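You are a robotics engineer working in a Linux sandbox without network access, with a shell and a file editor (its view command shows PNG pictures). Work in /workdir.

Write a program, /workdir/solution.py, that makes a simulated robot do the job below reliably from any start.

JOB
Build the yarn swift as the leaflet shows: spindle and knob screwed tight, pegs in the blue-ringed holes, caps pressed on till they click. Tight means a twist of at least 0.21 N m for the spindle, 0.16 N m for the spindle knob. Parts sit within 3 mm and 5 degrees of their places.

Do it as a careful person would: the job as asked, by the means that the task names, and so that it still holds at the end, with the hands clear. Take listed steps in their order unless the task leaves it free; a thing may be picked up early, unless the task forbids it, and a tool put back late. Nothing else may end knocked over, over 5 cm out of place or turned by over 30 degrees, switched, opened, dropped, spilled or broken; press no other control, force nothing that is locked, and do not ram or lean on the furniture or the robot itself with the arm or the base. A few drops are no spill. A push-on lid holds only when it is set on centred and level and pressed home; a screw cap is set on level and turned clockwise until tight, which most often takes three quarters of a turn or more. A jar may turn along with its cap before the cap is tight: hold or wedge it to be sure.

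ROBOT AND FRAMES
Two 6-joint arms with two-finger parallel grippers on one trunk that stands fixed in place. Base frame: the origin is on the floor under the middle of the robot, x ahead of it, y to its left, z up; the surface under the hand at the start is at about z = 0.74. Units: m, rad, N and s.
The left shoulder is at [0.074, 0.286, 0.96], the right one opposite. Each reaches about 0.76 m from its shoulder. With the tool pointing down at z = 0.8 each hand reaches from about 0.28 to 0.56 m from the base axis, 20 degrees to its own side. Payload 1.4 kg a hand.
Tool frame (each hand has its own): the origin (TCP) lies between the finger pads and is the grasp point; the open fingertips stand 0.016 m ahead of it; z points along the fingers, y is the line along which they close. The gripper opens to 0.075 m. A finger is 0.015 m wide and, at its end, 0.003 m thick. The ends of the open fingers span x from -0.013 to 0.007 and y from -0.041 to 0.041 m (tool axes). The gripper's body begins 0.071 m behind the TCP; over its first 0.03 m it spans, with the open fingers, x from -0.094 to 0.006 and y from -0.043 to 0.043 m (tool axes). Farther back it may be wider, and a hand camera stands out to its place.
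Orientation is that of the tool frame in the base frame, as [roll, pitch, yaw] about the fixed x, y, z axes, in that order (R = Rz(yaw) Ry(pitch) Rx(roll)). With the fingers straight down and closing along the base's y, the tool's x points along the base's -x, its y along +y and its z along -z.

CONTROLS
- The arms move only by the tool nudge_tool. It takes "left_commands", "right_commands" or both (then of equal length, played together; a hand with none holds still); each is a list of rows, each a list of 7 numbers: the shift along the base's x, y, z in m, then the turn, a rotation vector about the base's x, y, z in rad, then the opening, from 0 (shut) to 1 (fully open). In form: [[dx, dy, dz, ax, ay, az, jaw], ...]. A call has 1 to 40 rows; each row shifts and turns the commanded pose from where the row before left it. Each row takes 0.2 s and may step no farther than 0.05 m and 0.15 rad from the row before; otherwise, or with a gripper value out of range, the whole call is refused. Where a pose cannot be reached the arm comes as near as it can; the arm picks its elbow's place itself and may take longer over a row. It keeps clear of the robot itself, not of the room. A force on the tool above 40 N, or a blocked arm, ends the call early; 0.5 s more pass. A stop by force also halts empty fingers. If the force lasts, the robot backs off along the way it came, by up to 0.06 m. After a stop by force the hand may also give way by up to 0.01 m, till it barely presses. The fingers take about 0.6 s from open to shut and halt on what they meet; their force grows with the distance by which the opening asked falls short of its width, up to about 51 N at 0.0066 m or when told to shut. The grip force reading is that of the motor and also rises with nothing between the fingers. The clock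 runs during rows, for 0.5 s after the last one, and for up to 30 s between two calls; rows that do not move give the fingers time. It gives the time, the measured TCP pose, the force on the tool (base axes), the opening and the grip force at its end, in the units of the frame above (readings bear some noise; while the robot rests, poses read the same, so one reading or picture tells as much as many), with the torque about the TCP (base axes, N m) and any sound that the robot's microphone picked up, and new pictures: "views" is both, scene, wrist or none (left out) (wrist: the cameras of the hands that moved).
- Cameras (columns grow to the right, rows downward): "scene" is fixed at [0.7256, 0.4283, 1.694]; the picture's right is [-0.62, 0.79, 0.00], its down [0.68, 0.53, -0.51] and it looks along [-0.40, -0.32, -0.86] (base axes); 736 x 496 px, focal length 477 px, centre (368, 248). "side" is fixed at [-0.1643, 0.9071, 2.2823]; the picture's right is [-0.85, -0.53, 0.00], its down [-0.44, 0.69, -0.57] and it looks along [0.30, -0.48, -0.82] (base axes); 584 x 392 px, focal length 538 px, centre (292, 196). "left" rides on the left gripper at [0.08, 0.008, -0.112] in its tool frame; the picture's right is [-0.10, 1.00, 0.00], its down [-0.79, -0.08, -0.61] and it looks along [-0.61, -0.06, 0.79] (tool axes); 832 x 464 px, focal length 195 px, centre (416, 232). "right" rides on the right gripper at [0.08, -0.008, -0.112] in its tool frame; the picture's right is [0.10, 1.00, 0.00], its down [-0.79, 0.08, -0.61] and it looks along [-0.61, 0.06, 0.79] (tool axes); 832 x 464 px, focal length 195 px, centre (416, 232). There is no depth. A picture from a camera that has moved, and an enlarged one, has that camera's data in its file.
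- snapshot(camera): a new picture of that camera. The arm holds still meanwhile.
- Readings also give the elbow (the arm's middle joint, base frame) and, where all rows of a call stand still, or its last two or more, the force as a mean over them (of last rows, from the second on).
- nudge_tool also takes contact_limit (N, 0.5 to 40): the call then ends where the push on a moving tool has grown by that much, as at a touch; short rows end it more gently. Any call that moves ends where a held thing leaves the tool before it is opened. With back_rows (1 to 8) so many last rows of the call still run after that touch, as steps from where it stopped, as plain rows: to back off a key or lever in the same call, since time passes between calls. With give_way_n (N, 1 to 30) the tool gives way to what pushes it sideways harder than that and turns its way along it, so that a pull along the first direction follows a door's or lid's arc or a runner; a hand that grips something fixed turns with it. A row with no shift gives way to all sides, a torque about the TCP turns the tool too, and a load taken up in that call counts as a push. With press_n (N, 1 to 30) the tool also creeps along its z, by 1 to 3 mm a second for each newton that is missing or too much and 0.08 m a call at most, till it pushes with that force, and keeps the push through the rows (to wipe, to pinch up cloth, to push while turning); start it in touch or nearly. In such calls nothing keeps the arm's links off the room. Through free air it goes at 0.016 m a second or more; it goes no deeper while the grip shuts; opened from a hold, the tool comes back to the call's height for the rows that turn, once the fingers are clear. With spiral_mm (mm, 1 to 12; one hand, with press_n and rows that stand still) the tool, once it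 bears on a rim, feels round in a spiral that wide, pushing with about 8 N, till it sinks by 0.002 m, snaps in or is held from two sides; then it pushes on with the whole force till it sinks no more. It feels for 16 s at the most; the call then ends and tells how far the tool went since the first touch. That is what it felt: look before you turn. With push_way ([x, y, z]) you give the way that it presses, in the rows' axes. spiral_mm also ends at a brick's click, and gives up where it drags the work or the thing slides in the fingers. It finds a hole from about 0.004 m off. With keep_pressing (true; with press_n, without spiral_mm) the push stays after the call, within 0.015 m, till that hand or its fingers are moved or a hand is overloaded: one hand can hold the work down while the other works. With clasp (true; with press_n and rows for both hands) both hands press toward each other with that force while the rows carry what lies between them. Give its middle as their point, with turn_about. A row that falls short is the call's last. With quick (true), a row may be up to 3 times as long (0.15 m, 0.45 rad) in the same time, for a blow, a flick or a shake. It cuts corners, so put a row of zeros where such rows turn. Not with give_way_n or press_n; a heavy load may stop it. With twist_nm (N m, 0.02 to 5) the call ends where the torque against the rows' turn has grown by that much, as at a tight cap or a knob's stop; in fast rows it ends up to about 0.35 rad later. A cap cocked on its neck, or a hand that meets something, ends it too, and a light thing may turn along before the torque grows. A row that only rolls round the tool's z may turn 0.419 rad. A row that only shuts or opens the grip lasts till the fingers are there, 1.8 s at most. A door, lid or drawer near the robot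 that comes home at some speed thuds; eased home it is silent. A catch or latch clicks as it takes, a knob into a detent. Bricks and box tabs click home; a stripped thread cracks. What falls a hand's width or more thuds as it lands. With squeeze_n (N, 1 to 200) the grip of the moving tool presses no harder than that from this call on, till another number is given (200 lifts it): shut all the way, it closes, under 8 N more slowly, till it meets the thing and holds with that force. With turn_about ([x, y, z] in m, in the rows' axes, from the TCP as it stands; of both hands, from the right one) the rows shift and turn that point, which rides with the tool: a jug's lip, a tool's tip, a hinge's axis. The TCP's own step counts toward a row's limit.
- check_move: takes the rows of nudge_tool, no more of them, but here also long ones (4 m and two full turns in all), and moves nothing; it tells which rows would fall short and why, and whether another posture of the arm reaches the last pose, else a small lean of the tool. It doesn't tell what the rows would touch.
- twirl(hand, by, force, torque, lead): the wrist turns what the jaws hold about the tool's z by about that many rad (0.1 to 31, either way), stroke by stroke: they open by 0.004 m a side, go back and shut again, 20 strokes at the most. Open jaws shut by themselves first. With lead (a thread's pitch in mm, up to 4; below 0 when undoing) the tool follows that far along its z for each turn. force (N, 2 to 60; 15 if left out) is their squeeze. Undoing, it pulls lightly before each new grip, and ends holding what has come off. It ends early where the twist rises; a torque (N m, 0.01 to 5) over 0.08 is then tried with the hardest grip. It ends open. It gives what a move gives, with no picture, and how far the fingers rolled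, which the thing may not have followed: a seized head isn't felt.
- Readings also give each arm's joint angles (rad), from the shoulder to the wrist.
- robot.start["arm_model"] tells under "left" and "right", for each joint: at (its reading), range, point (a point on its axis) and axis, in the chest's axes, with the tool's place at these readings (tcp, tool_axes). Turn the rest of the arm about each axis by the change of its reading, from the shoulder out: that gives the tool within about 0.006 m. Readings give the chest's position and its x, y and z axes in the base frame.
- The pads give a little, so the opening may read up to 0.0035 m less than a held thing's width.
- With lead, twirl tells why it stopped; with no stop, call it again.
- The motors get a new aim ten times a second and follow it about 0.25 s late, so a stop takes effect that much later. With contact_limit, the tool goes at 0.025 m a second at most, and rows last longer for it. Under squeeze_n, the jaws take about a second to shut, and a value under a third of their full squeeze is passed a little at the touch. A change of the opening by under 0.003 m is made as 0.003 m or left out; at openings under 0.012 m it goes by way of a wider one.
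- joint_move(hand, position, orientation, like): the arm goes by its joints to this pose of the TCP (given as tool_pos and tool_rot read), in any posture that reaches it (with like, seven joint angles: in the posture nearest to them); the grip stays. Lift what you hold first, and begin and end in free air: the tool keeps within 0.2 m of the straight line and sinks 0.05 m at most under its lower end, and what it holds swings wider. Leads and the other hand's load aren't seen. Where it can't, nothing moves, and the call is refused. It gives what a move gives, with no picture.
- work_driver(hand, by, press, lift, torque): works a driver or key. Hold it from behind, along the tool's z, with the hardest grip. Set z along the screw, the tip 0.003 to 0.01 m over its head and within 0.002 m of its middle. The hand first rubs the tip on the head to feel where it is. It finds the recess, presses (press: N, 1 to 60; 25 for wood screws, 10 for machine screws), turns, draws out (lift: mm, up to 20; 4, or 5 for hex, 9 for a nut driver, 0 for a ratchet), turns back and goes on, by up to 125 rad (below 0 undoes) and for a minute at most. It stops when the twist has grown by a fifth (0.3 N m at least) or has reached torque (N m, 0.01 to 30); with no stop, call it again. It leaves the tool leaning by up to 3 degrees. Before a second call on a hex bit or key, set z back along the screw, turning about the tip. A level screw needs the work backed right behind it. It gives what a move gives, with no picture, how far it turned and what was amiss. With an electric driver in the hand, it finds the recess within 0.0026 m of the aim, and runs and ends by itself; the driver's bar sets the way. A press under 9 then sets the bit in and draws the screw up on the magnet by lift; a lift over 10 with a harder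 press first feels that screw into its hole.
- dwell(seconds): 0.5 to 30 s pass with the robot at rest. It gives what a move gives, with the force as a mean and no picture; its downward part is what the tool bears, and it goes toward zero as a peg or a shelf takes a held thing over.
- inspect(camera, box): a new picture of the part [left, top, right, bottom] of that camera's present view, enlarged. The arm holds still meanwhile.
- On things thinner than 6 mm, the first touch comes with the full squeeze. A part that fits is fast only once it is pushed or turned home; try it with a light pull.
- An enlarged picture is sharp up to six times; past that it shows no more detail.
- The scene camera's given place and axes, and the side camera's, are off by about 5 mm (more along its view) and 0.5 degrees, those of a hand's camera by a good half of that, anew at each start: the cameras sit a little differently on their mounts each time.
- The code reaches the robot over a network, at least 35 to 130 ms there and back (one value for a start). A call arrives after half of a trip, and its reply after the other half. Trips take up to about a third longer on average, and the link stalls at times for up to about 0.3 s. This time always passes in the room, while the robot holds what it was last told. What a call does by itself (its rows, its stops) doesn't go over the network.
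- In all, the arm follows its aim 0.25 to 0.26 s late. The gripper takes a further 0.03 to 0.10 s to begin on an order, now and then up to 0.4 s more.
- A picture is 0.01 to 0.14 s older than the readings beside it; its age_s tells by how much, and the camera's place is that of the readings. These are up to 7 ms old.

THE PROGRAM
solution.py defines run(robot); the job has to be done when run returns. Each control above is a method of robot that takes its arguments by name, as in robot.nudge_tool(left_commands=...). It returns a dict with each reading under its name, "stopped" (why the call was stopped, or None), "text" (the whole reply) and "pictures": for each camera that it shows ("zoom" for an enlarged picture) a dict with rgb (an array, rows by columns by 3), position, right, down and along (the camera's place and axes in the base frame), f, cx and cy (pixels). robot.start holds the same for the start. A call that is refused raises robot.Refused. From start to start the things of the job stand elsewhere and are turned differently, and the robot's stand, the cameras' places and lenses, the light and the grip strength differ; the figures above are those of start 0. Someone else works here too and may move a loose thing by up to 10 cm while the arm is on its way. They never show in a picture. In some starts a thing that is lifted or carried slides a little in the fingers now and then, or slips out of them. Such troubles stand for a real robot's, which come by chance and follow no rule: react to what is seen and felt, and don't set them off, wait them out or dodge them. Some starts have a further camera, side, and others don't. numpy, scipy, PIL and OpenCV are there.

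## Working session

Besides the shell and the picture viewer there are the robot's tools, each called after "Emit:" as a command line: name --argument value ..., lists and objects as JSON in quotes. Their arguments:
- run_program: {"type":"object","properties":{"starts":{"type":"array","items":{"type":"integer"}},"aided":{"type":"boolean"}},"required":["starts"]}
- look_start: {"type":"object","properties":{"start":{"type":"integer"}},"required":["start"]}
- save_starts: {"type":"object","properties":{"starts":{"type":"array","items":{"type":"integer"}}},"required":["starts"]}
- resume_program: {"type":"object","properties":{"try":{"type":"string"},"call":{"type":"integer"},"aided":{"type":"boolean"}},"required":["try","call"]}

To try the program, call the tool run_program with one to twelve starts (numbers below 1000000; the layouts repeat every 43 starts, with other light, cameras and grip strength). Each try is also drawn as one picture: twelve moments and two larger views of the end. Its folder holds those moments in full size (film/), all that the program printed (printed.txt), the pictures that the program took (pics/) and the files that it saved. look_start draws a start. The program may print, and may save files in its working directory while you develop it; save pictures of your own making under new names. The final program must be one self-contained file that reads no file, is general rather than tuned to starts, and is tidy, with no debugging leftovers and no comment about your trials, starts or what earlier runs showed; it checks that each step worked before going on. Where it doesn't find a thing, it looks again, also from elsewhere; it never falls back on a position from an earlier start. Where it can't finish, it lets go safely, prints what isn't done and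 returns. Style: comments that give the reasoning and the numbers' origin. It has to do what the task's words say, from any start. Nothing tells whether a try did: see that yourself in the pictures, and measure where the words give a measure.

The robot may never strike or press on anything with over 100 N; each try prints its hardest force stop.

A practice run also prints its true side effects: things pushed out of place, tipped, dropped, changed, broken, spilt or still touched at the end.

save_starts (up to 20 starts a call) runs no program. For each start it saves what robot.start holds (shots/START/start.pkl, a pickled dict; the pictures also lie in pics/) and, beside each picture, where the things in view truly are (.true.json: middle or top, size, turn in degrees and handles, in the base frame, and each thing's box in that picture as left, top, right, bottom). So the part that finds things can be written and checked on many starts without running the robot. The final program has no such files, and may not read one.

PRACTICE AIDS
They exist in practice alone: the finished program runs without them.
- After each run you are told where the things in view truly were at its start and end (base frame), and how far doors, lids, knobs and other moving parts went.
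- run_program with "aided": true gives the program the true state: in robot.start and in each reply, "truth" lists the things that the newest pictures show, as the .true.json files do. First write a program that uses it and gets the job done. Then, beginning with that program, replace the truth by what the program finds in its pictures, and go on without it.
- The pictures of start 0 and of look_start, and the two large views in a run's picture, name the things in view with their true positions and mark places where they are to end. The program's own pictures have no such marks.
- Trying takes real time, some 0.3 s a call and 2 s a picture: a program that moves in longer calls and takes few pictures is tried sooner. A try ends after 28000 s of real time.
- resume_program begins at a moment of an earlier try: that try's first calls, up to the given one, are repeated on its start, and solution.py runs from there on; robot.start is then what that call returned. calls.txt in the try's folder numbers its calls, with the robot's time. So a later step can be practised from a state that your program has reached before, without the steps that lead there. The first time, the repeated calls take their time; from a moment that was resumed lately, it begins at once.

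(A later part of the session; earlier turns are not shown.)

```bash
cd /workdir; ls; wc -l src/*.py; cat src/k_fitting.py
```

```text
__pycache__
dev
keep
pics
runs
shots
solution.py
src
start0
   102 src/a_geometry.py
   158 src/b_shapes.py
   287 src/c_vision.py
    46 src/d_kinematics.py
   199 src/e_arm.py
   225 src/f_search.py
   202 src/g_bench.py
   103 src/h_survey.py
   258 src/i_plan.py
   178 src/j_hands.py
   355 src/k_fitting.py
   144 src/l_job.py
    11 src/z_run.py
  2268 total


# ---------------------------------------------------------------- fitting parts together

# Both threads are M8.
PITCH = 1.25 * MM


def assembly(bench, body):
    """The pale foot under this body, and all that has play on it.

    Each is put back on its seat, so that errors don't add up from look to look.
    """
    while body.parent:
        body = body.parent
    body.put(flat([*body.p[:2], TABLE_TOP], yaw_of(body.T)))
    parts = [thing for thing in bench.things if thing.rides_on(body) and thing is not body and thing.play is not None]
    for part in parts:
        if part.goal:
            part.local = pose(part.goal.local[:3, 3], part.local[:3, :3])
            if part.shape.is_round:
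                set_level(part)
    return [body, *parts]


def seat_of(body, goal):
    return nearest_spin(body.shape, goal.T, body.T)


def height_over(body, goal):
    return (inv(goal.T) @ body.T)[2, 3]


def is_on(body, goal, height):
    """Whether a part sits over its goal within the 3 mm and 5 degrees allowed, and no higher than this."""
    miss = step_between(seat_of(body, goal), body.T)
    return norm(miss[:2]) < 3 * MM and miss[2] < height and norm(miss[3:5]) < 5 * DEG


def look_at_swift(bench, arm, body, least=0.35):
    """Measure the swift, with this part of it enlarged. The base must still be there, and the part match at least so well.

    What was just let go may still wobble, so a poor look is repeated.
    """
    for _ in range(2):
        swift = assembly(bench, body)
        shares = bench.look(arm, swift, body.middle[None])
        if shares[swift[0]] > 0.35 and shares[body] >= least:
            return
    raise Lost(body if shares[swift[0]] > 0.35 else swift[0])


def review(bench, body):
    """Measure the whole swift, of which this is a part, from afar. Returns the matched shares."""
    for arm in bench.arms:
        park(bench, arm)
    swift = assembly(bench, body)
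    corners = np.vstack([apply(part.T, part.shape.corners) for part in swift])
    return bench.look(bench.left if bench.right.held else bench.right, swift, corners)


def look_at_joint(bench, arm, goal):
    """Measure the held part against its goal. False if one of them matched too badly to go by."""
    swift = assembly(bench, goal.target)
    shares = look_in_hand(bench, arm, swift, np.array([goal.T[:3, 3], arm.held.p]))
    if shares[swift[0]] < 0.35:
        raise Lost(swift[0])
    if goal.target.shape is PEG and shares[goal.target] < 0.35:
        raise Lost(goal.target)
    return min(shares[body] for body in shares if body is arm.held or goal.target.rides_on(body)) > 0.35


def line_up(bench, arm, goal, height, aside):
    """Bring the held part to this height over its goal, by looking and correcting. False if it needs a new plan."""
    body = arm.held
    for _ in range(5):
        if not look_at_joint(bench, arm, goal):
            return False
        wanted = shifted(seat_of(body, goal), Z * height + aside)
        miss = step_between(body.T, wanted)
        print(f"miss {off(body.T, wanted)}")  #dbg
        if norm(miss[:2]) > 0.025 or norm(miss[3:]) > 12 * DEG:
            return False
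        if norm(miss[:2]) < 0.7 * MM and abs(miss[2]) < 2 * MM and norm(miss[3:]) < 0.8 * DEG:
            break
        # Sideways first, as long as the part is well above.
        if norm(miss[:2]) > 3 * MM and miss[2] < -5 * MM:
            arm.line(shifted(wanted, -Z * (miss[2] + 5 * MM)) @ arm.grasp, 0.3)
        arm.line(wanted @ arm.grasp, 0.3)
        if norm(miss[:2]) < 2 * MM and abs(miss[2]) < 3 * MM and norm(miss[3:]) < 2 * DEG:
            if norm((body.p - wanted[:3, 3])[:2]) > 0.7 * MM:
                arm.line(wanted @ arm.grasp, 0.3)
            break
    return True


def lower(arm, goal, aside):
    """Let the held part down in steps, short ones where it enters, so that it bears with 5 N at most if it catches."""
    body = arm.held
    seat = shifted(seat_of(body, goal), aside)
    height = goal.entry + 0.004
    while height > goal.catch and body.p[2] - seat[2, 3] < height + 0.005:
        height = max(goal.catch, height - (0.003 if height > goal.entry - 0.003 else 0.008))
        arm.line(shifted(seat, Z * height) @ arm.grasp, 0.15, press=2 if height < goal.entry - 0.005 else 0.5)
        print(f"{height / MM:.0f}:{off(body.T, seat).split(' |')[0]})", end=" ")  #dbg


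def insert(bench, arm, goal):
    """Put the held part on its goal. Where it lands on a rim, lift it and try again, ever farther to the side.

    The cross gives way by a centimetre under a part that has missed, so only a look tells whether it is in.
    """
    mark(bench, f"hover{bench.robot.n}")  #dbg
    for attempt in range(12):
        aside = rot(Z * 2.4 * attempt)[0] * 0.6 * MM * np.sqrt(max(0, attempt - 2))
        if not line_up(bench, arm, goal, goal.entry + 0.004, aside):
            return False
        hover = arm.hand.T
        lower(arm, goal, aside)
        for press in (4, 7, None):
            if not look_at_joint(bench, arm, goal):
                break
            miss = (inv(goal.T) @ arm.held.T)[:3, 3] - Z * goal.catch
            print(f"LEFT {miss / MM}")  #dbg
            # Under a cap the peg leans in its hole, which shows badly; there the height alone tells.
            if norm(miss[:2]) > (15 if goal.target.shape is PEG else 4) * MM or miss[2] > goal.entry - goal.catch - 2.5 * MM:
                break
            if miss[2] < min(2.5 * MM, 0.4 * (goal.entry - goal.catch)):
                return True
            # A part that sticks half way has rocked the cross or is askew; it is pushed on along the hole as that now stands.
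            if press:
                arm.line(shifted(seat_of(arm.held, goal), Z * goal.catch) @ arm.grasp, 0.15, press)
        arm.line(shifted(hover, Z * 0.003), 0.3)
    arm.mishaps.append(arm.q)
    return False


def set_level(body):
    body.local = pose(body.goal.local[:3, 3], swing(body.local[:3, 2], Z) @ body.local[:3, :3])


def ease(arm, goal, height=0):
    """Take the load off before letting go, at this height over the goal. The cross is led level and toward its place.

    Let go while it is rocked, the cross would kick against the fingers and spin.
    """
    body = goal.target
    while body.parent:
        set_level(body)
        if body.shape is PALE_ARM:
            body.local = body.local @ pose(R=rot(Z * np.clip(spun_by(body), -10 * DEG, 10 * DEG)))
        body = body.parent
    arm.line(shifted(seat_of(arm.held, goal), Z * height) @ arm.grasp, 0.15, press=0)


def build_in(body, goal):
    body.goal, body.play = goal, goal.play
    set_level(body)


def fit_part(bench, body, goal):
    """Fit a part that drops into its place, and look whether it stays there."""
    if not is_on(body, goal, 3 * MM) or any(arm.held is body for arm in bench.arms):
        arm = fetch(bench, body, goal)
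        if not insert(bench, arm, goal):
            return
        ease(arm, goal)
        let_go(arm, goal.target)
        body.put(seat_of(body, goal))
        body.play = spread(0.4, 1.5, 1, 1.5)
        look_at_swift(bench, arm, body)
        print(f"SEATED? {body.name} {off(body.T, seat_of(body, goal))}")  #dbg
    # A peg's height shows badly, and the press on its cap will send it home.
    if is_on(body, goal, (6 if body.shape is PEG else 3) * MM):
        body.attach(goal.target)
        build_in(body, goal)


def leave_cap(bench, arm):
    """Let go of a capped peg. It is top-heavy: after a jolt it swings in its hole, spins the cross and may hop out.

    So the fingers stay close round the cap, and stop it again, till it is seen to stand still.
    """
    arm.held = None
    arm.loosen()
    for _ in range(4):
        if not bench.astir(arm):
            break
        arm.jaws(0)
        arm.loosen()
    arm.jaws(0.04)
    arm.rise(0.04)
    for _ in range(10):
        if not bench.astir(arm):
            break
        bench.robot.dwell(seconds=3)


def press_on(bench, cap, goal):
    """Press a cap down, ever harder, till it is heard to snap. The cross first rocks down by 9 mm.

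    A hand that sinks much farther under the first, light press has slid off the peg.
    """
    arm = fetch(bench, cap, goal)
    arm.sounds, level = "", goal.T[2, 3]
    if not insert(bench, arm, goal):
        return
    seat = pose([*cap.p[:2], level - 0.009], cap.T[:3, :3])
    try:
        for more in (11, 15, 18, 21):
            arm.line(seat @ arm.grasp, 0.15, press=6)
            print(f"press {more + 6} {off(cap.T, seat)}", end=" ")  #dbg
            if cap.p[2] > seat[2, 3] - 0.01:
                arm.push(more)
            if "snap" in arm.sounds:
                break
    except Trouble:
        # Once it has snapped, the cap must be let go here: lifting it would pull the peg out.
        if "snap" not in arm.sounds:
            raise
    # Coming up from under load, the hand stays about 3 mm short.
    ease(arm, goal, 0.003)
    if "snap" in arm.sounds:
        cap.attach(goal.target)
        build_in(cap, goal)
        leave_cap(bench, arm)
        look_at_swift(bench, arm, goal.target)
        print(f"SEATED? cap; peg {off(goal.target.T, seat_of(goal.target, goal.target.goal))} cross {yaw_of(inv(goal.target.parent.goal.T) @ goal.target.parent.T) / DEG:.1f}")  #dbg


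def twist_of(arm):
    """The twist on a screw: the lesser of what the roll joint's spring tells, less its friction, and the reading."""
    return min((arm.aim - arm.q - friction(arm.q))[5] * STIFFNESS[5], arm.reply[arm.side + "_ft_torque"][2])


def free_stroke(bench, arm, body, goal):
    """The hand's poses, 15 degrees apart, through the longest turn that it has room for on the screw's head."""
    hold = pose(Z * (12 if body.shape is SPINDLE else 17) * MM, DOWN) @ pose(-PAD)
    poses = shifted(goal.T, Z * max(0, height_over(body, goal))) @ spins(body.shape) @ hold
    stances = Stances(arm, poses[None], 0, [width_of(body.shape, hold)], bench.obstacles(arm, [body]), 0.01, (0.006,))
    return poses[stances.stroke()]


def turn(arm, stroke, goal, far):
    """One stroke: one move if the seat is far. Near it the twist is read every 15 degrees, then every 3."""
    arm.steer([arm.joints_for(stroke[0])], press=12)
    path = [arm.joints_for(shifted(T, -Z * PITCH * i / 24)) for i, T in enumerate(stroke)]
    if far:
        arm.steer(path[1:], 0.8, press=12)
    else:
        steps, done = np.vstack([np.linspace(a, b, 5, endpoint=False) for a, b in zip(path, path[1:])]), 0
        while done + 5 < len(steps) and twist_of(arm) < goal.twist:
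            done += 5 if twist_of(arm) < 0.12 else 1
            arm.steer([steps[done]], 0.8, press=12)
            print(f"{twist_of(arm) * 100:.0f}", end=" ")  #dbg
    twist = twist_of(arm)
    print(f"twist {twist:.2f}")  #dbg
    arm.steer([arm.q], press=0)
    return twist


def tighten(bench, arm, body, goal, to_go):
    """Turn a part down its thread, stroke by stroke, till it is tight. It has at least so far to go.

    The hand bears down with 12 N all the while. That gives the feet some 0.5 N m of hold on the mat: enough
    to tighten against, and they would slip before a thread came to harm.
    """
    width, twist = 2 * body.shape.high[0], None
    for number in range(60):
        # A look is needed where the part wasn't felt or the feet may have slipped, and else at every third stroke.
        if twist is None or twist > 0.15 or number % 3 == 0:
            body.put(shifted(goal.T, Z * np.clip(height_over(body, goal), 0, goal.catch)))
            body.play = spread(0.1, 1.5, 0.1, 1)
            look_at_swift(bench, arm, body, 0.25 if twist is None else 0)
        # A twist that comes while the part is still high is a jam, not the seat.
        if twist and twist >= goal.twist and min(to_go, height_over(body, goal)) < 2 * MM:
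            print(f"TIGHT h {height_over(body, goal) / MM:.1f} to go {to_go / MM:.1f}")  #dbg
            build_in(body, goal)
            return arm.rise(0.06)
        stroke = free_stroke(bench, arm, body, goal)
        if len(stroke) < 3:
            raise Trouble(f"no room to turn the {body.name}")
        now = np.argmax(stroke[:, :3, 0] @ arm.hand.T[:3, 0])
        if not number:
            arm.line(stroke[now])
        arm.steer([arm.joints_for(T) for T in stroke[now::-1]])
        print(f"stroke {number} h {height_over(body, goal) / MM:.1f} hand {off(arm.hand.T, stroke[0]).split(' |')[0]}) yaw {yaw_of(goal.T) / DEG:.0f}", end=" ")  #dbg
        arm.jaws(0)
        twist = turn(arm, stroke, goal, to_go > 1.2 * MM) if abs(arm.width - width) < 0.005 else None
        if twist is not None and twist < goal.twist:
            advance = PITCH * (len(stroke) - 1) / 24
            to_go -= advance
            body.put(shifted(body.T, -Z * advance))
        arm.jaws(width + 0.012)
    raise Trouble(f"the {body.name} didn't become tight")


def screw_on(bench, body, goal):
    """Set a part on its thread, and tighten it with the hand that has the longer stroke there."""
    if is_on(body, goal, goal.catch + 2 * MM) and all(arm.held is not body for arm in bench.arms):
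        clear_hands(bench)
        body.attach(goal.target)
        to_go = height_over(body, goal) - 2 * MM
    else:
        arm, to_go = fetch(bench, body, goal), goal.catch
        if not insert(bench, arm, goal):
            return
        ease(arm, goal, goal.catch)
        let_go(arm, goal.target)
    arm, stroke = max(((arm, free_stroke(bench, arm, body, goal)) for arm in bench.arms),
                      key=lambda choice: len(choice[1]) - norm(choice[0].hand.p - body.p))
    if len(stroke) < 3:
        raise Trouble(f"no room to turn the {body.name}")
    park(bench, bench.other(arm))
    arm.opening = 2 * body.shape.high[0] + 0.012
    bench.travel(arm, arm.joints_for(backed_off(stroke[0], body.shape.high[2])))
    tighten(bench, arm, body, goal, to_go)


def spun_by(cross):
    """The turn that would bring the cross to its place."""
    return step_between(cross.T, seat_of(cross, cross.goal))[5]


def square_cross(bench, cross):
    """Look the finished swift over. If the cross has spun from its place, lead it back by a cap. True if all is well."""
    for part, share in review(bench, cross).items():
        if share < 0.35:
            raise Lost(part)
    print(f"CROSS {spun_by(cross) / DEG:.1f}")  #dbg
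    if abs(spun_by(cross)) < 1.5 * DEG:
        return True
    holds = np.array([hold for hold in grips(CAP)[0] if hold[2, 2] < -0.8])
    options = []
    for arm, cap in itertools.product(bench.arms, (thing for thing in bench.things if thing.shape is CAP)):
        # The jaws close along the cap's way round, and so keep its peg from leaning in its hole.
        poses = cap.T @ spins(CAP) @ holds[:, None]
        outward = np.abs(poses[..., :3, 1] @ unit((cap.p - cross.p) * [1, 1, 0]))
        stances = Stances(arm, poses, 6 * outward, [0.03] * len(holds), bench.obstacles(arm, [cap]), 0.04, (0.007,))
        options += [(*stances.best(hold), arm, cap) for hold in range(len(holds))]
    cost, hand, opening, arm, cap = min(options, key=lambda option: option[0])
    if cost == np.inf:
        raise Trouble("no cap can be reached to turn the cross by")
    hold = inv(cap.T) @ hand
    arm.opening = opening
    bench.travel(arm, arm.joints_for(backed_off(hand, 0.04)))
    for height in (0.02, 0):
        look_at_swift(bench, arm, cap.parent)
        arm.line(backed_off(cap.T @ hold, height))
    arm.jaws(0)
    spin = rot(Z * np.clip(spun_by(cross), -20 * DEG, 20 * DEG))
    cross.put(turned(cross.T, spin, cross.p))
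    arm.line(cap.T @ hold, 0.08, press=0)
    leave_cap(bench, arm)
    return False
```

```bash
cd /workdir; cat src/l_job.py src/z_run.py; cat dev/main.py; cat dev/build.sh
```

```text
# ---------------------------------------------------------------- the job

ARM_TURN = 45 * DEG


def choose_site(bench, foot):
    """Where to build: clear of all else, and within reach for the bars, the screws and all four pegs."""
    table = bench.things[0]
    obstacles = [thing for thing in bench.things[1:] if thing is not foot] + [bench.stand]
    layers = [(PALE_FOOT, 0, 0), (DARK_FOOT, 0, 90 * DEG), (PALE_ARM, 0.054, ARM_TURN), (DARK_ARM, 0.054, ARM_TURN + 90 * DEG)]
    holes = np.vstack([apply(flat(Z * z, yaw), BLUE_HOLES) for _, z, yaw in layers[2:]])
    # The hand must still get at the small parts from above when the cross is on.
    columns = [Body("column", PEG, pose([*thing.middle[:2], TABLE_TOP])) for thing in obstacles if thing.shape.is_round]

    def strain(T):
        def beyond(arm, points, easy):
            return (max(0, np.linalg.norm((np.atleast_2d(points) - arm.foot[:3, 3])[:, :2], axis=1).max() - easy) / 0.02) ** 2

        # Upright, a hand reaches 0.46 m from its arm's foot, and 0.42 m all the way round; leaning by 45 degrees,
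        # 0.58 m with ease. The right hand is to set all four pegs, since a peg can't well be passed on.
        return (min(beyond(bench.left, T[:3, 3], 0.46), 4) + beyond(bench.right, apply(T, holes), 0.58) / 2
                + min(beyond(bench.right, T[:3, 3], 0.43), 2 + beyond(bench.left, T[:3, 3], 0.42)))

    def crowding(T):
        ghosts = [Body("ghost", shape, T @ flat(Z * z, yaw)) for shape, z, yaw in layers]
        ghosts += [Body("ghost", PEG, T @ pose(hole)) for hole in holes]
        gap = room(ghosts, obstacles, 0.06)
        if gap < 0.008 or not all(on_mat(table, apply(bar.T, bar.shape.corners), 0.01) for bar in ghosts[:2]):
            return np.inf
        return 0.05 / gap + sum(8 * (1 - room([column], ghosts[2:], 0.05) / 0.05) ** 2 for column in columns)

    here = foot.T
    sites = [flat([*bench.random.uniform([0.3, -0.15], [0.5, 0.2]), TABLE_TOP], bench.random.uniform(0, np.pi)) for _ in range(3000)]
    # Leaving the foot where it lies saves a move, which is worth some strain.
    least, best = strain(here) + crowding(here) - 1.5 if not foot.parent and angle(foot.axis, Z) < 3 * DEG else np.inf, None
    for T in sorted(sites, key=strain):
        if strain(T) + 0.8 > least:
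            break
        least, best = min((least, best), (strain(T) + crowding(T), T), key=lambda site: site[0])
    print(f"site {least:.1f}", None if best is None else (best[:2, 3].round(3), round(yaw_of(best) / DEG)), "from", here[:2, 3].round(3))  #dbg
    return best


def lay_foot(bench, foot, goal):
    """Lay the pale foot, stud up, where the swift can be built."""
    site = choose_site(bench, foot)
    if site is not None:
        arm = fetch(bench, foot, Goal(Body("site", T=site), np.eye(4)))
        set_down(bench, arm, nearest_spin(PALE_FOOT, site, foot.T) @ arm.grasp)
        if not examine(bench, arm, foot):
            raise Lost(foot)
    if angle(foot.axis, Z) < 3 * DEG:
        foot.goal, foot.play = goal, spread(2, 0.4, 0.15, 1.5)


Step = collections.namedtuple("Step", "number name action parts goal")


def leaflet(kit):
    """The leaflet's steps. The heights follow from the parts' sizes; the twists are well over the 0.21 and 0.16 N m asked."""
    # A lapped bar can turn by a degree in its notch.
    foot, cross, lapped = kit.pale_foot, kit.pale_arm, spread(0.15, 0.1, 0.05, 0.6)
    holes = [Goal(bar, pose(hole), TENON, play=spread(0.3, 0.5, 1.5, 1)) for bar in (cross, kit.dark_arm) for hole in BLUE_HOLES]
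    return [
        Step(1, "lay the pale foot", lay_foot, [foot], Goal(foot, np.eye(4))),
        Step(2, "fit the dark foot", fit_part, [kit.dark_foot], Goal(foot, flat(Z * 0, 90 * DEG), 0.026, play=lapped)),
        Step(3, "screw the spindle on", screw_on, [kit.spindle], Goal(foot, pose(Z * 0.024), 0.014, 0.0075, twist=0.36)),
        Step(4, "fit the bush", fit_part, [kit.bush], Goal(foot, pose(Z * 0.042), 0.045)),
        Step(5, "fit the pale arm", fit_part, [cross], Goal(foot, flat(Z * 0.054, ARM_TURN), 0.033, play=spread(0.4, 0.4, 1.5, 2))),
        Step(6, "fit the dark arm", fit_part, [kit.dark_arm], Goal(cross, flat(Z * 0, 90 * DEG), 0.033, play=lapped)),
        Step(7, "screw the knob on", screw_on, [kit.knob], Goal(foot, pose(Z * 0.075), 0.012, 0.0065, twist=0.3)),
        *(Step(8, "fit a peg", fit_part, kit.pegs, hole) for hole in holes),
        *(Step(9, "press a cap on", press_on, kit.caps, Goal(peg, pose(Z * 0.109), 0.008, 0.002)) for peg in kit.pegs)]


def undone(bench, steps):
    """The steps still to do. Of like ones the farthest comes first, so that the arm needn't reach over a peg."""
    return sorted((step for step in steps if all(part.goal is not step.goal for part in step.parts)),
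                  key=lambda step: (step.number, -norm(step.goal.T[:3, 3] - bench.right.foot[:3, 3])))


def next_part(bench, parts):
    """Of the like parts not yet built in: the one that was begun with, else the one with the most room round it."""
    def freedom(part):
        return room([part], [thing for thing in bench.things[1:] if thing is not part and thing.shape is not RACK], 0.04)

    return max((part for part in parts if part.goal is None), key=lambda part: (part.parent is not None, freedom(part)))


def build(bench, kit, steps):
    """Do the first step that isn't done till none is left, finding again whatever gets lost on the way."""
    tries, missing, troubles = collections.Counter(), [], 0
    while True:
        step = next(iter(undone(bench, steps)), None)
        part, task = (next_part(bench, step.parts), step.goal) if step else (kit.pale_arm, None)
        mark(bench, f"step{len(steps) - len(undone(bench, steps))}_{tries[task]}")  #dbg
        tries[task] += 1
        if tries[task] > 15:
            raise Trouble("fifteen tries failed")
        try:
            if troubles:
                clear_hands(bench)
                # Where the same step runs into trouble twice running, the part may not lie as was thought.
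                if troubles > 1 and not missing and part.parent is None:
                    missing.append(part)
            if missing:
                seek(bench, missing[-1])
                missing.pop()
            elif step:
                # Where a step on the cross fails again and again, the cross may have spun out of the hand's sight.
                if kit.pale_arm.goal and tries[task] % 3 == 0:
                    review(bench, kit.pale_arm)
                step.action(bench, part, step.goal)
            elif square_cross(bench, kit.pale_arm):
                return
            troubles = 0
        except Lost as lost:
            body = lost.args[0]
            print("LOST", body.name)  #dbg
            for arm in bench.arms:
                if arm.held is body:
                    arm.held = None
                    body.attach(None)
            missing += [body] * (body not in missing)
        except Trouble as trouble:
            print("Starting the step anew:", trouble)
            troubles += 1


def finish(bench, steps):
    """Set down what is still in hand, fold the arms away, and tell what isn't done."""
    for _ in range(3):
        try:
            clear_hands(bench)
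            break
        except Lost:
            for arm in bench.arms:
                arm.held = None if arm.width < 0.005 else arm.held
        except Trouble as trouble:
            print("The hands aren't clear yet:", trouble)
    left = collections.Counter(step.name for step in undone(bench, steps))
    print("Not done: " + ", ".join(name + f" ({count} times)" * (count > 1) for name, count in left.items()) if left else "The swift is built.")


def run(robot):
    bench, kit = Bench(robot), Kit()
    steps = leaflet(kit)
    try:
        survey(bench, kit)
        build(bench, kit, steps)
    except Exception as error:
        print("Giving up:", repr(error))
    finish(bench, steps)
RESUME=('027','hover560')
def go(b,k):
    if not b.things: survey(b,k)
    build(b,k,b.steps)
    finish(b,b.steps); print('ALL DONE cross',yaw_of(k.pale_arm.local)/DEG)
def rewind(b,robot):
    a=b.right; peg=a.held; a.held=None; peg.attach(None); k=b.kit
    free=max((k.rack.T@pose(h) for h in RACK_HOLES),key=lambda T:min(norm(p.p-T[:3,3]) for p in k.pegs))
    peg.put(free); b.robot.n=547
    for a in b.arms: a.take_in(robot.start); a.aim=a.q.copy(); a.opening=a.width
def run(robot):
    if robot.start['clock']>1: b=resumed(robot,*RESUME); rewind(b,robot)
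    else: b=Bench(Counted(robot)); b.kit=Kit(); b.steps=leaflet(b.kit)
    guarded(b,go)
#!/bin/sh
# dev/build.sh [final]: concatenates src into solution.py; the development build keeps the #dbg lines and ends with dev/main.py
cd /workdir
if [ "$1" = final ]; then cat src/[a-z]_*.py | grep -v '#dbg$' > solution.py
else (cat src/[a-y]_*.py; cat dev/dbg.py; cat dev/main.py) > solution.py; fi
```

```bash
cd /workdir; cat src/e_arm.py src/g_bench.py
```

```text
# ---------------------------------------------------------------- an arm, and where it truly is

# The ways in which an arm differs from its readings, as slices of one error vector: each joint's
# zero, the pose of the arm's foot, the camera on its mount, each joint's backlash, and what is left
# over at one resting place. A Kalman filter learns them from every picture of the hand's camera.
ZEROS, FOOT, MOUNT, BACKLASH, PASSING = (slice(i, i + 6) for i in range(0, 30, 6))
ERROR_SPREAD = np.r_[np.array([1.5, 1.5, 1.5, 3, 2, 3]) * DEG, [10 * MM] * 3, [1 * DEG] * 3,
                     [1.5 * MM] * 3, [0.3 * DEG] * 3, [0.1 * DEG] * 6, [0.07 * DEG] * 6]
# Each joint is a spring (N m / rad) with dry friction. Both follow from how far the readings trail
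# the command, in free air and against the table.
STIFFNESS = np.array([80, 80, 80, 10, 10, 10])
FULL_OPENING = 0.075


def friction(q):
    """How far short of its aim each joint stops. The shoulder's friction grows with the reach that it bears."""
    return np.array([0.19, 0.35 + 0.8 * norm(forward(q)[:2, 3]), 0.3, 0.25, 0.33, 0.29]) * DEG


class Arm:
    def __init__(self, robot, side):
        self.robot, self.side = robot, side
        start = robot.start
        self.chest = pose(start["chest position"], np.array(start["chest axes"]).T)
        self.foot = self.chest @ pose([0.06, 0.3 if side == "left" else -0.3, 0])
        self.mirror = np.ones(6) if side == "left" else np.array([-1, 1, 1, 1, -1, -1])
        self.error, self.doubt = np.zeros(30), np.diag(ERROR_SPREAD ** 2)
        self.q = self.read_joints(start)
        self.mount = inv(self.foot @ forward(self.q)) @ camera_pose(start["pictures"][side])
        self.aim, self.way, self.opening = self.q.copy(), np.zeros(6), FULL_OPENING
        self.camera = Body(side + " camera")
        self.hand = Body(side + " hand", parent=self.camera)
        self.held, self.sounds, self.mishaps = None, "", []
        self.take_in(start)

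    # ---- readings

    def read_joints(self, reply):
        turn = Rotation.from_euler("xyz", reply[self.side + "_tool_rot"]).as_matrix()
        return inverse(inv(self.foot) @ pose(reply[self.side + "_tool_pos"], turn))

    def take_in(self, reply):
        q = self.read_joints(reply)
        moved, self.q, self.reply = q - self.q, q, reply
        self.way = np.clip(self.way + moved / (0.15 * DEG), -1, 1)
        keep = np.ones(30)
        keep[PASSING] = np.exp(-np.abs(moved) / (1.5 * DEG))
        self.error *= keep
        self.doubt = self.doubt * np.outer(keep, keep) + np.diag((1 - keep ** 2) * ERROR_SPREAD ** 2)
        self.doubt[ZEROS, ZEROS] += np.eye(6) * (0.05 * DEG) ** 2 * norm(moved)
        self.width = reply[self.side + "_grip_width"]
        self.sounds += "".join(line for line in reply["text"].splitlines() if line.startswith("heard"))
        self.hand.shape = hand_shape(round(self.width / MM))
        self.place_bodies()

    def true_tcp(self, q, error=None):
        error = self.error if error is None else error
        return stepped(self.foot, error[FOOT]) @ forward(q + error[ZEROS] - error[BACKLASH] * self.way + error[PASSING])

    def true_camera(self, error):
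        return self.true_tcp(self.q, error) @ stepped(self.mount, error[MOUNT])

    def place_bodies(self):
        T = self.true_camera(self.error)
        self.rates = np.array([step_between(T, self.true_camera(self.error + 1e-5 * e)) for e in np.eye(30)]).T / 1e-5
        self.camera.put(T, self.rates @ self.doubt @ self.rates.T + spread(0.1, 0.1, 0.02, 0.02))
        self.hand.put(self.true_tcp(self.q))
        self.expected = T, self.camera.cov

    def learn(self):
        """Take over what a fit has made of the camera's pose."""
        T, cov = self.expected
        gain = self.doubt @ self.rates.T @ np.linalg.inv(cov)
        self.error = self.error + gain @ step_between(T, self.camera.T)
        self.doubt = self.doubt - gain @ (cov - self.camera.cov) @ gain.T
        self.place_bodies()

    def joints_for(self, T):
        """The readings at which the TCP is truly at T."""
        error = self.error
        return inverse(inv(stepped(self.foot, error[FOOT])) @ T) - error[ZEROS] + error[BACKLASH] * self.way - error[PASSING]

    @property
    def grasp(self):
        """The hand's pose in the frame of what it holds."""
        return inv(self.held.T) @ self.hand.T

    def outline(self, q, opening=None):
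        """The hand, wrist, forearm and upper arm as bodies, at these readings."""
        hand = Body("hand", hand_shape(round((self.width if opening is None else opening) / MM)), self.true_tcp(q))
        joints = apply(stepped(self.foot, self.error[FOOT]), skeleton(q + self.error[ZEROS]))
        across = self.foot[:3, :3] @ rot(Z * (q + self.error[ZEROS])[0]) @ Y
        links = [Body("link", shape, pose(a, np.c_[np.cross(across, along), across, along]))
                 for shape, a, along in zip(LINK_SHAPES, joints, unit(np.diff(joints, axis=0)))]
        return [hand, *links[::-1]]

    # ---- moving

    def spring(self, q, force, point, torque=np.zeros(3)):
        """How far the aim must lie past q to exert this force, at this point of the tool frame, and torque."""
        T = forward(q) @ pose(point)
        rates = np.array([step_between(T, forward(q + 1e-5 * e) @ pose(point)) for e in np.eye(6)]) / 1e-5
        return rates @ np.r_[force, torque] / STIFFNESS

    def sag(self, q):
        if self.held is None:
            return np.zeros(6)
        return self.spring(q, Z * self.held.shape.weight, apply(inv(self.grasp), self.held.shape.middle))

    def send(self, aims, **options):
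        """Take the commanded pose through these joint angles, one row for each."""
        for first in range(0, len(aims), 40):
            poses = [self.foot @ forward(q) for q in [self.aim, *aims[first:first + 40]]]
            rows = [[*map(float, step_between(a, b)), self.opening / FULL_OPENING] for a, b in zip(poses, poses[1:])]
            try:
                self.take_in(self.robot.nudge_tool(**{self.side + "_commands": rows}, **options))
            except self.robot.Refused as refusal:
                raise Trouble(f"a move was refused: {refusal}") from None
            self.aim = self.q if self.reply["stopped"] else aims[first:first + 40][-1]
            if self.held and self.width < 0.005:
                raise Lost(self.held)
            if self.reply["stopped"] or ("leant on" in self.reply["text"] and not self.near_mishap()):
                self.mishaps.append(self.q)
                raise Trouble(f"the {self.side} arm met something: {self.reply['stopped'] or 'it leant on it'}")

    def near_mishap(self):
        """Whether the arm is still on its way out from its last mishap."""
        return any(norm(self.q - q) < 0.3 for q in self.mishaps[-1:])

    def run(self, path, pace):
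        """Take the aim through a path of joint angles, in rows of up to 0.04 m and 0.13 rad at full pace."""
        aims = [self.aim]
        for q in path:
            start = aims[-1]
            poses = [forward(start + (q - start) * share) for share in np.linspace(0, 1, 7)]
            steps = [step_between(a, b) for a, b in zip(poses, poses[1:])]
            count = int(6 * max(max(norm(step[:3]) / 0.04, norm(step[3:]) / 0.13) for step in steps) / pace) + 1
            aims += [start + (q - start) * (i + 1) / count for i in range(count)]
        self.send(aims[1:])

    def steer(self, path, pace=1.0, press=None):
        """Take the readings through a path: each joint is aimed past its goal by its sag and friction.

        With press, it is aimed farther still, so that the held part bears down with so many newtons.
        """
        aims, last = [], self.q
        lag = np.clip(self.aim - self.q - self.sag(self.q), -friction(self.q), friction(self.q))
        for q in path:
            share = np.clip((q - last) / (0.1 * DEG), -1, 1)
            lag = lag + np.abs(share) * (np.sign(share) * friction(q) - lag)
            aims.append(q + self.sag(q) + lag + (self.spring(q, -Z * press, self.working_point) if press else 0))
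            last = q
        self.run(aims, pace)
        if press is None:
            # What is still amiss in free air shows where the command really stands; a millimetre or two are mere scatter.
            far = norm((forward(self.q) - forward(last))[:3, 3]) > 0.006
            if far: print("AMISS", off(forward(self.q), forward(last)))  #dbg
            self.aim = self.aim + (0.8 if far else 0.2) * (self.q - last)

    @property
    def working_point(self):
        return inv(self.grasp)[:3, 3] if self.held else np.zeros(3)

    def line(self, T, pace=0.5, press=None):
        """Move the TCP straight to its true pose T."""
        step = step_between(self.hand.T, T)
        count = int(max(norm(step[:3]) / 0.02, norm(step[3:]) / 0.1)) + 1
        path = [self.joints_for(stepped(self.hand.T, step * (i + 1) / count)) for i in range(count)]
        self.steer(path, pace, press)

    def push(self, force):
        """Bear down harder by so many newtons for half a second, and ease off again.

        That is done in one call, since a call that ends with the arm so far behind its command counts as blocked.
        """
        self.run([self.aim + self.spring(self.q, -Z * force, self.working_point)] * 3 + [self.aim], 0.5)

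    def rise(self, height):
        """Lift what is held, or draw the fingers off, by as much of this height as the arm reaches."""
        for share in (1, 0.7, 0.4):
            T = shifted(self.hand.T, Z * height * share) if self.held else backed_off(self.hand.T, height * share)
            if slack(self.joints_for(T)) > -0.02:
                return self.line(T)

    def jaws(self, opening):
        self.opening = float(np.clip(opening, 0, FULL_OPENING))
        self.send([self.aim] * 2, squeeze_n=200)

    def loosen(self):
        """Slacken the grip by degrees, so that any strain goes out slowly, and leave the pads 1.5 mm off the part."""
        for squeeze in (12, 4, 1):
            self.send([self.aim], squeeze_n=squeeze)
        self.opening = self.width + 0.003
        self.send([self.aim] * 2)
        # Held to 1 N, the fingers barely overcome their own friction.
        self.jaws(self.opening)
        print(f"cage {self.width / MM:.1f}", end=" ")  #dbg


# ---------------------------------------------------------------- looking and moving about the table

def clearance(movers, obstacle, enough):
    """The least distance between the movers and an obstacle, up to enough."""
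    for mover in movers:
        if norm(mover.middle - obstacle.middle) - mover.shape.radius - obstacle.shape.radius < enough:
            T = inv(obstacle.T) @ mover.T
            enough = obstacle.shape.gap(apply(T, mover.shape.points), enough)
            enough = mover.shape.gap(apply(inv(T), obstacle.shape.points), enough) if enough > 0 else enough
    return enough


def room(movers, obstacles, enough):
    for obstacle in obstacles:
        enough = clearance(movers, obstacle, enough)
        if enough <= 0:
            break
    return enough


class Bench:
    """The arms and all that is known of the things on the table."""

    def __init__(self, robot):
        self.robot = robot
        self.left, self.right = self.arms = Arm(robot, "left"), Arm(robot, "right")
        self.stand = Body("stand", STAND, self.left.chest)
        self.cameras = {name: Body(name, T=camera_pose(data), cov=spread(6, 6, 0.6, 0.6))
                        for name, data in robot.start["pictures"].items()} | {arm.side: arm.camera for arm in self.arms}
        self.frames = {name: Picture(data, self.cameras[name], []) for name, data in robot.start["pictures"].items()}
        self.things = []
        self.random = np.random.default_rng(0)

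    def other(self, arm):
        return self.left if arm is self.right else self.right

    def picture(self, name, box=None):
        """A new picture from a hand's camera or a fixed one, whole or of an enlarged part."""
        if box is None:
            data = self.robot.snapshot(camera=name)["pictures"][name]
        else:
            data = self.robot.inspect(camera=name, box=box)["pictures"]["zoom"]
        robot = [self.stand]
        for arm in self.arms:
            robot += arm.outline(arm.q)[:3] if arm.side == name else arm.outline(arm.q)
            if arm.side == name:
                robot[-3].attach(arm.camera)
        return Picture(data, self.cameras[name], robot)

    def obstacles(self, arm, but=()):
        return [body for body in self.things if not any(body.rides_on(gone) for gone in (arm.camera, *but))] + [self.stand]

    def zoom(self, name, points, margin):
        """An enlarged picture of the points and a margin (m) round them, or None if they are out of view."""
        wide = self.frames[name]
        pixels = wide.project(points)
        border = margin * wide.f / max(0.05, (np.mean(points, 0) - wide.camera.p) @ wide.camera.axis)
        low, high = pixels.min(0) - border, pixels.max(0) + border
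        half = wide.size / 2 * np.clip(np.max((high - low) / wide.size), 1 / 6, 1)
        centre = np.clip((low + high) / 2, half, wide.size - half)
        return self.picture(name, [int(v) for v in (*(centre - half), *(centre + half))]) if wide.holds((low + high) / 2) else None

    def astir(self, arm):
        """Whether anything moves before this hand's camera. Hue is compared, since exposure is never twice the same."""
        before = self.picture(arm.side)
        arm.send([arm.aim])
        hues = [tones_of(cv2.GaussianBlur(picture.rgb, (0, 0), 1.2))[..., 1:] for picture in (before, self.picture(arm.side))]
        print(f"astir {np.sum(np.abs(hues[1] - hues[0]).max(2) > 0.17)}", end=" ")  #dbg
        return np.sum(np.abs(hues[1] - hues[0]).max(2) > 0.17) > 25

    def share(self, matches, body):
        """The matched share of a body and what can't spin on it; 1 if too little of them is in view to tell."""
        shares, counts = np.array([match for thing, match in matches.items()
                                   if thing is body or (thing.parent is body and thing.shape is not PALE_ARM)]).T
        return shares @ counts / counts.sum() if counts.sum() > (10 if body.shape.is_round else 40) else 1.0

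    def reseat(self, arm, pictures, body):
        """Try the ways in which a body may have gone far and still match in part.

        It may pivot or slide in the fingers, the cross may spin or rock by 4 degrees, and the base may be moved
        along a foot. Another pose is taken only if it matches well, and clearly better than the present one;
        a round part has nearly the same outline in several, so most is asked there.
        """
        if body is arm.held:
            turns = sorted(range(-90, 91, 15) if body.shape.is_round else range(-24, 25, 8), key=abs)
            slides = [0] if body.shape.radius < 0.05 else [0, -0.02, 0.02]
            starts = [turned(body.T @ pose((Z if body.shape.is_round else X) * slide), rot(arm.hand.T[:3, 1] * turn * DEG), apply(arm.hand.T, PAD))
                      for turn in turns for slide in slides]
            cov = 4 * body.play
        elif body.shape is PALE_ARM:
            level, cov = flat(body.p, yaw_of(body.T)), spread(0.3, 0.3, 1, 5)
            turns = sorted([*np.outer(range(-45, 46, 9), Z), 4 * X, -4 * X, 4 * Y, -4 * Y], key=norm)
            starts = [level @ pose(R=rot(turn * DEG)) for turn in turns]
        elif body.shape is PALE_FOOT:
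            starts, cov = [body.T @ pose(way * slide) for way in (X, Y) for slide in np.arange(-0.1, 0.11, 0.02)], spread(10, 0.3, 0.1, 3)
        else:
            return
        fitted, trials = [thing for thing in self.things if thing.rides_on(body)], []
        for T in [body.T, *starts]:
            body.put(T, cov)
            shares, counts = np.array([*fit(pictures, fitted, [body], self.things, (12, 6, 3, 1.5)).values()]).T
            score = (shares - (0.7 if body.shape.is_round else 0.5)) @ counts if trials else max((shares - 0.4) @ counts, 5)
            trials.append((score, body.local))
            if (shares - 0.75) @ counts > 10:
                break
        body.local = max(trials, key=lambda trial: trial[0])[1]

    def second_view(self, arm, points):
        """The points as the scene camera or the other hand's shows them, placed by what stands round them; or None."""
        robot = [self.stand, *self.left.outline(self.left.q), *self.right.outline(self.right.q)]
        around = np.vstack([points + 0.012 * way for way in (X, -X, Y, -Y, Z, -Z)])

        def worth(name):
            frame = self.frames[name]
            rays = around - frame.camera.p
            seen = (trace(robot, frame.camera.p, unit(rays))[0] > np.linalg.norm(rays, axis=1)) & frame.holds(frame.project(around), 10)
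            return seen.mean() * frame.f / norm(rays[0]) * np.sin(angle(rays[0], around[0] - arm.camera.p))

        picture = self.zoom(max(("scene", self.other(arm).side), key=worth), points, 0.06)
        if picture:
            picture.keep().camera.cov = spread(5, 5, 0.3, 0.3)
            still = [thing for thing in self.things if thing is not arm.held]
            shares, counts = np.array([*fit([picture], still, [picture.camera], self.things, (16, 8, 4, 2)).values()]).T
            picture.camera.cov = spread(5, 5, 0.3, 0.3)
            print(f"<{max(('scene', self.other(arm).side), key=worth)[0]} {shares @ counts / (counts.sum() + 30):.2f}", end=" ")  #dbg
            return picture if shares @ counts > 0.45 * (counts.sum() + 30) else None

    def look(self, arm, at, points):
        """Measure the hand's true pose and these bodies' poses in one fit, with the points enlarged.

        Where a body matches badly, the search is widened. One camera tells a small part's distance only to some
        millimetres, so a second one is asked where parts are to meet. Returns each body's matched share.
        """
        pictures = [self.picture(arm.side), *filter(None, [self.zoom(arm.side, points, 0.03)])]
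        former, shares = [body.local for body in at], dict.fromkeys(at, 1)
        for reaches in ((6, 3, 1.5, 0.8), (20, 12, 6, 3, 1.5, 0.8)):
            arm.place_bodies()
            for body, local in zip(at, former):
                body.local = local
            for body in at:
                if shares[body] < (0.7 if body.goal and body.shape is PALE_FOOT else 0.5):
                    self.reseat(arm, pictures, body)
                body.cov = body.play
            matches = fit(pictures, self.things, [arm.camera, *at], self.things, reaches)
            shares = {body: self.share(matches, body) for body in at}
            poor = [body for body in at if shares[body] < (0.7 if body is arm.held or body.shape is PALE_FOOT else 0.55)]
            if poor or len(at) == 1: shot(pictures, self.things, self.things, "look")  #dbg
            print(" ".join(f"{b.name} {shares[b]:.2f}/{matches[b][1]}" for b in at if shares[b] < 0.7 or b is arm.held), end=" ")  #dbg
            if not poor:
                break
        if len(at) > 1 and (second := self.second_view(arm, points)):
            before = {b: b.T for b in at}  #dbg
            arm.camera.cov = arm.expected[1]
            for body in at:
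                body.cov = body.play
            fit([*pictures, second], self.things, [arm.camera, second.camera, *at], self.things, (10, 5, 2.5, 1.2, 0.8))
            if arm.held: print(off(arm.held.T, before[arm.held]).split(" |")[0] + ")>", end=" ")  #dbg
            pictures.append(second)  #dbg
        if len(at) > 1: shot(pictures, self.things, self.things, "look")  #dbg
        arm.learn()
        return shares

    def travel(self, arm, goal):
        """Bring the arm to these readings by a way that keeps it and its load 15 mm from all else, or 5 mm at a pinch."""
        obstacles = self.obstacles(arm) + self.other(arm).outline(self.other(arm).q)
        load = [(body.shape, inv(arm.hand.T) @ body.T) for body in self.things if body.rides_on(arm.camera)]
        levers = np.array([0.55, 0.55, 0.45, 0.3, 0.25, 0.25 if load else 0.13])

        def room_at(q, enough):
            movers = arm.outline(q)[:3]
            return room(movers + [Body("load", shape, movers[0].T @ T) for shape, T in load], obstacles, enough)

        def raised(q, height):
            # Where straight up is out of reach, the whole arm is lifted about its shoulder.
            above = np.clip(arm.joints_for(shifted(arm.true_tcp(q), Z * height)), LOWEST + 0.1, HIGHEST - 0.1)
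            return above if slack(above) > 0 else q - np.eye(6)[1] * height / levers[1]

        def detours():
            yield []
            for height in (0.03, 0.06, 0.1, 0.15):
                yield [raised(arm.q, height), raised(goal, height)]
            yield [raised(arm.q, 0.06), PARKED * arm.mirror, raised(goal, 0.06)]
            for _ in range(100):
                heights = self.random.uniform(0, 0.15, 3)
                between = arm.q + (goal - arm.q) * self.random.uniform(0, 1, 6) + self.random.normal(0, 0.2, 6)
                yield [raised(arm.q, heights[0]), raised(between, heights[1]), raised(goal, heights[2])]

        # Where the way begins or ends close to something, the margin starts from there and grows after 4 cm.
        ends = [(q, room_at(q, 0.015) - 2 * MM) for q in (arm.q, goal)]
        for margin, growth in ((0.015, 0.15), (0.009, 0.08), (0.005, 0.03)):
            for vias in detours():
                path = [arm.q, *vias, goal]
                steps = np.vstack([np.linspace(a, b, int(norm((b - a) * levers) / 0.015) + 2) for a, b in zip(path, path[1:])])
                margins = np.min([gap + growth * (np.linalg.norm((steps - q) * levers, axis=1) - 0.04).clip(0) for q, gap in ends], 0)
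                if all(slack(q) > -0.04 for q in vias) and all(
                        room_at(steps[i], 0.016) >= min(margins[i], margin) for i in self.random.permutation(len(steps))):
                    # The goal is given twice more, so that the arm has come to rest when it is read.
                    arm.steer(path[1:] + [goal] * 2, 0.8 if load else 1.0)
                    return
        raise Trouble(f"no free way for the {arm.side} arm")
```

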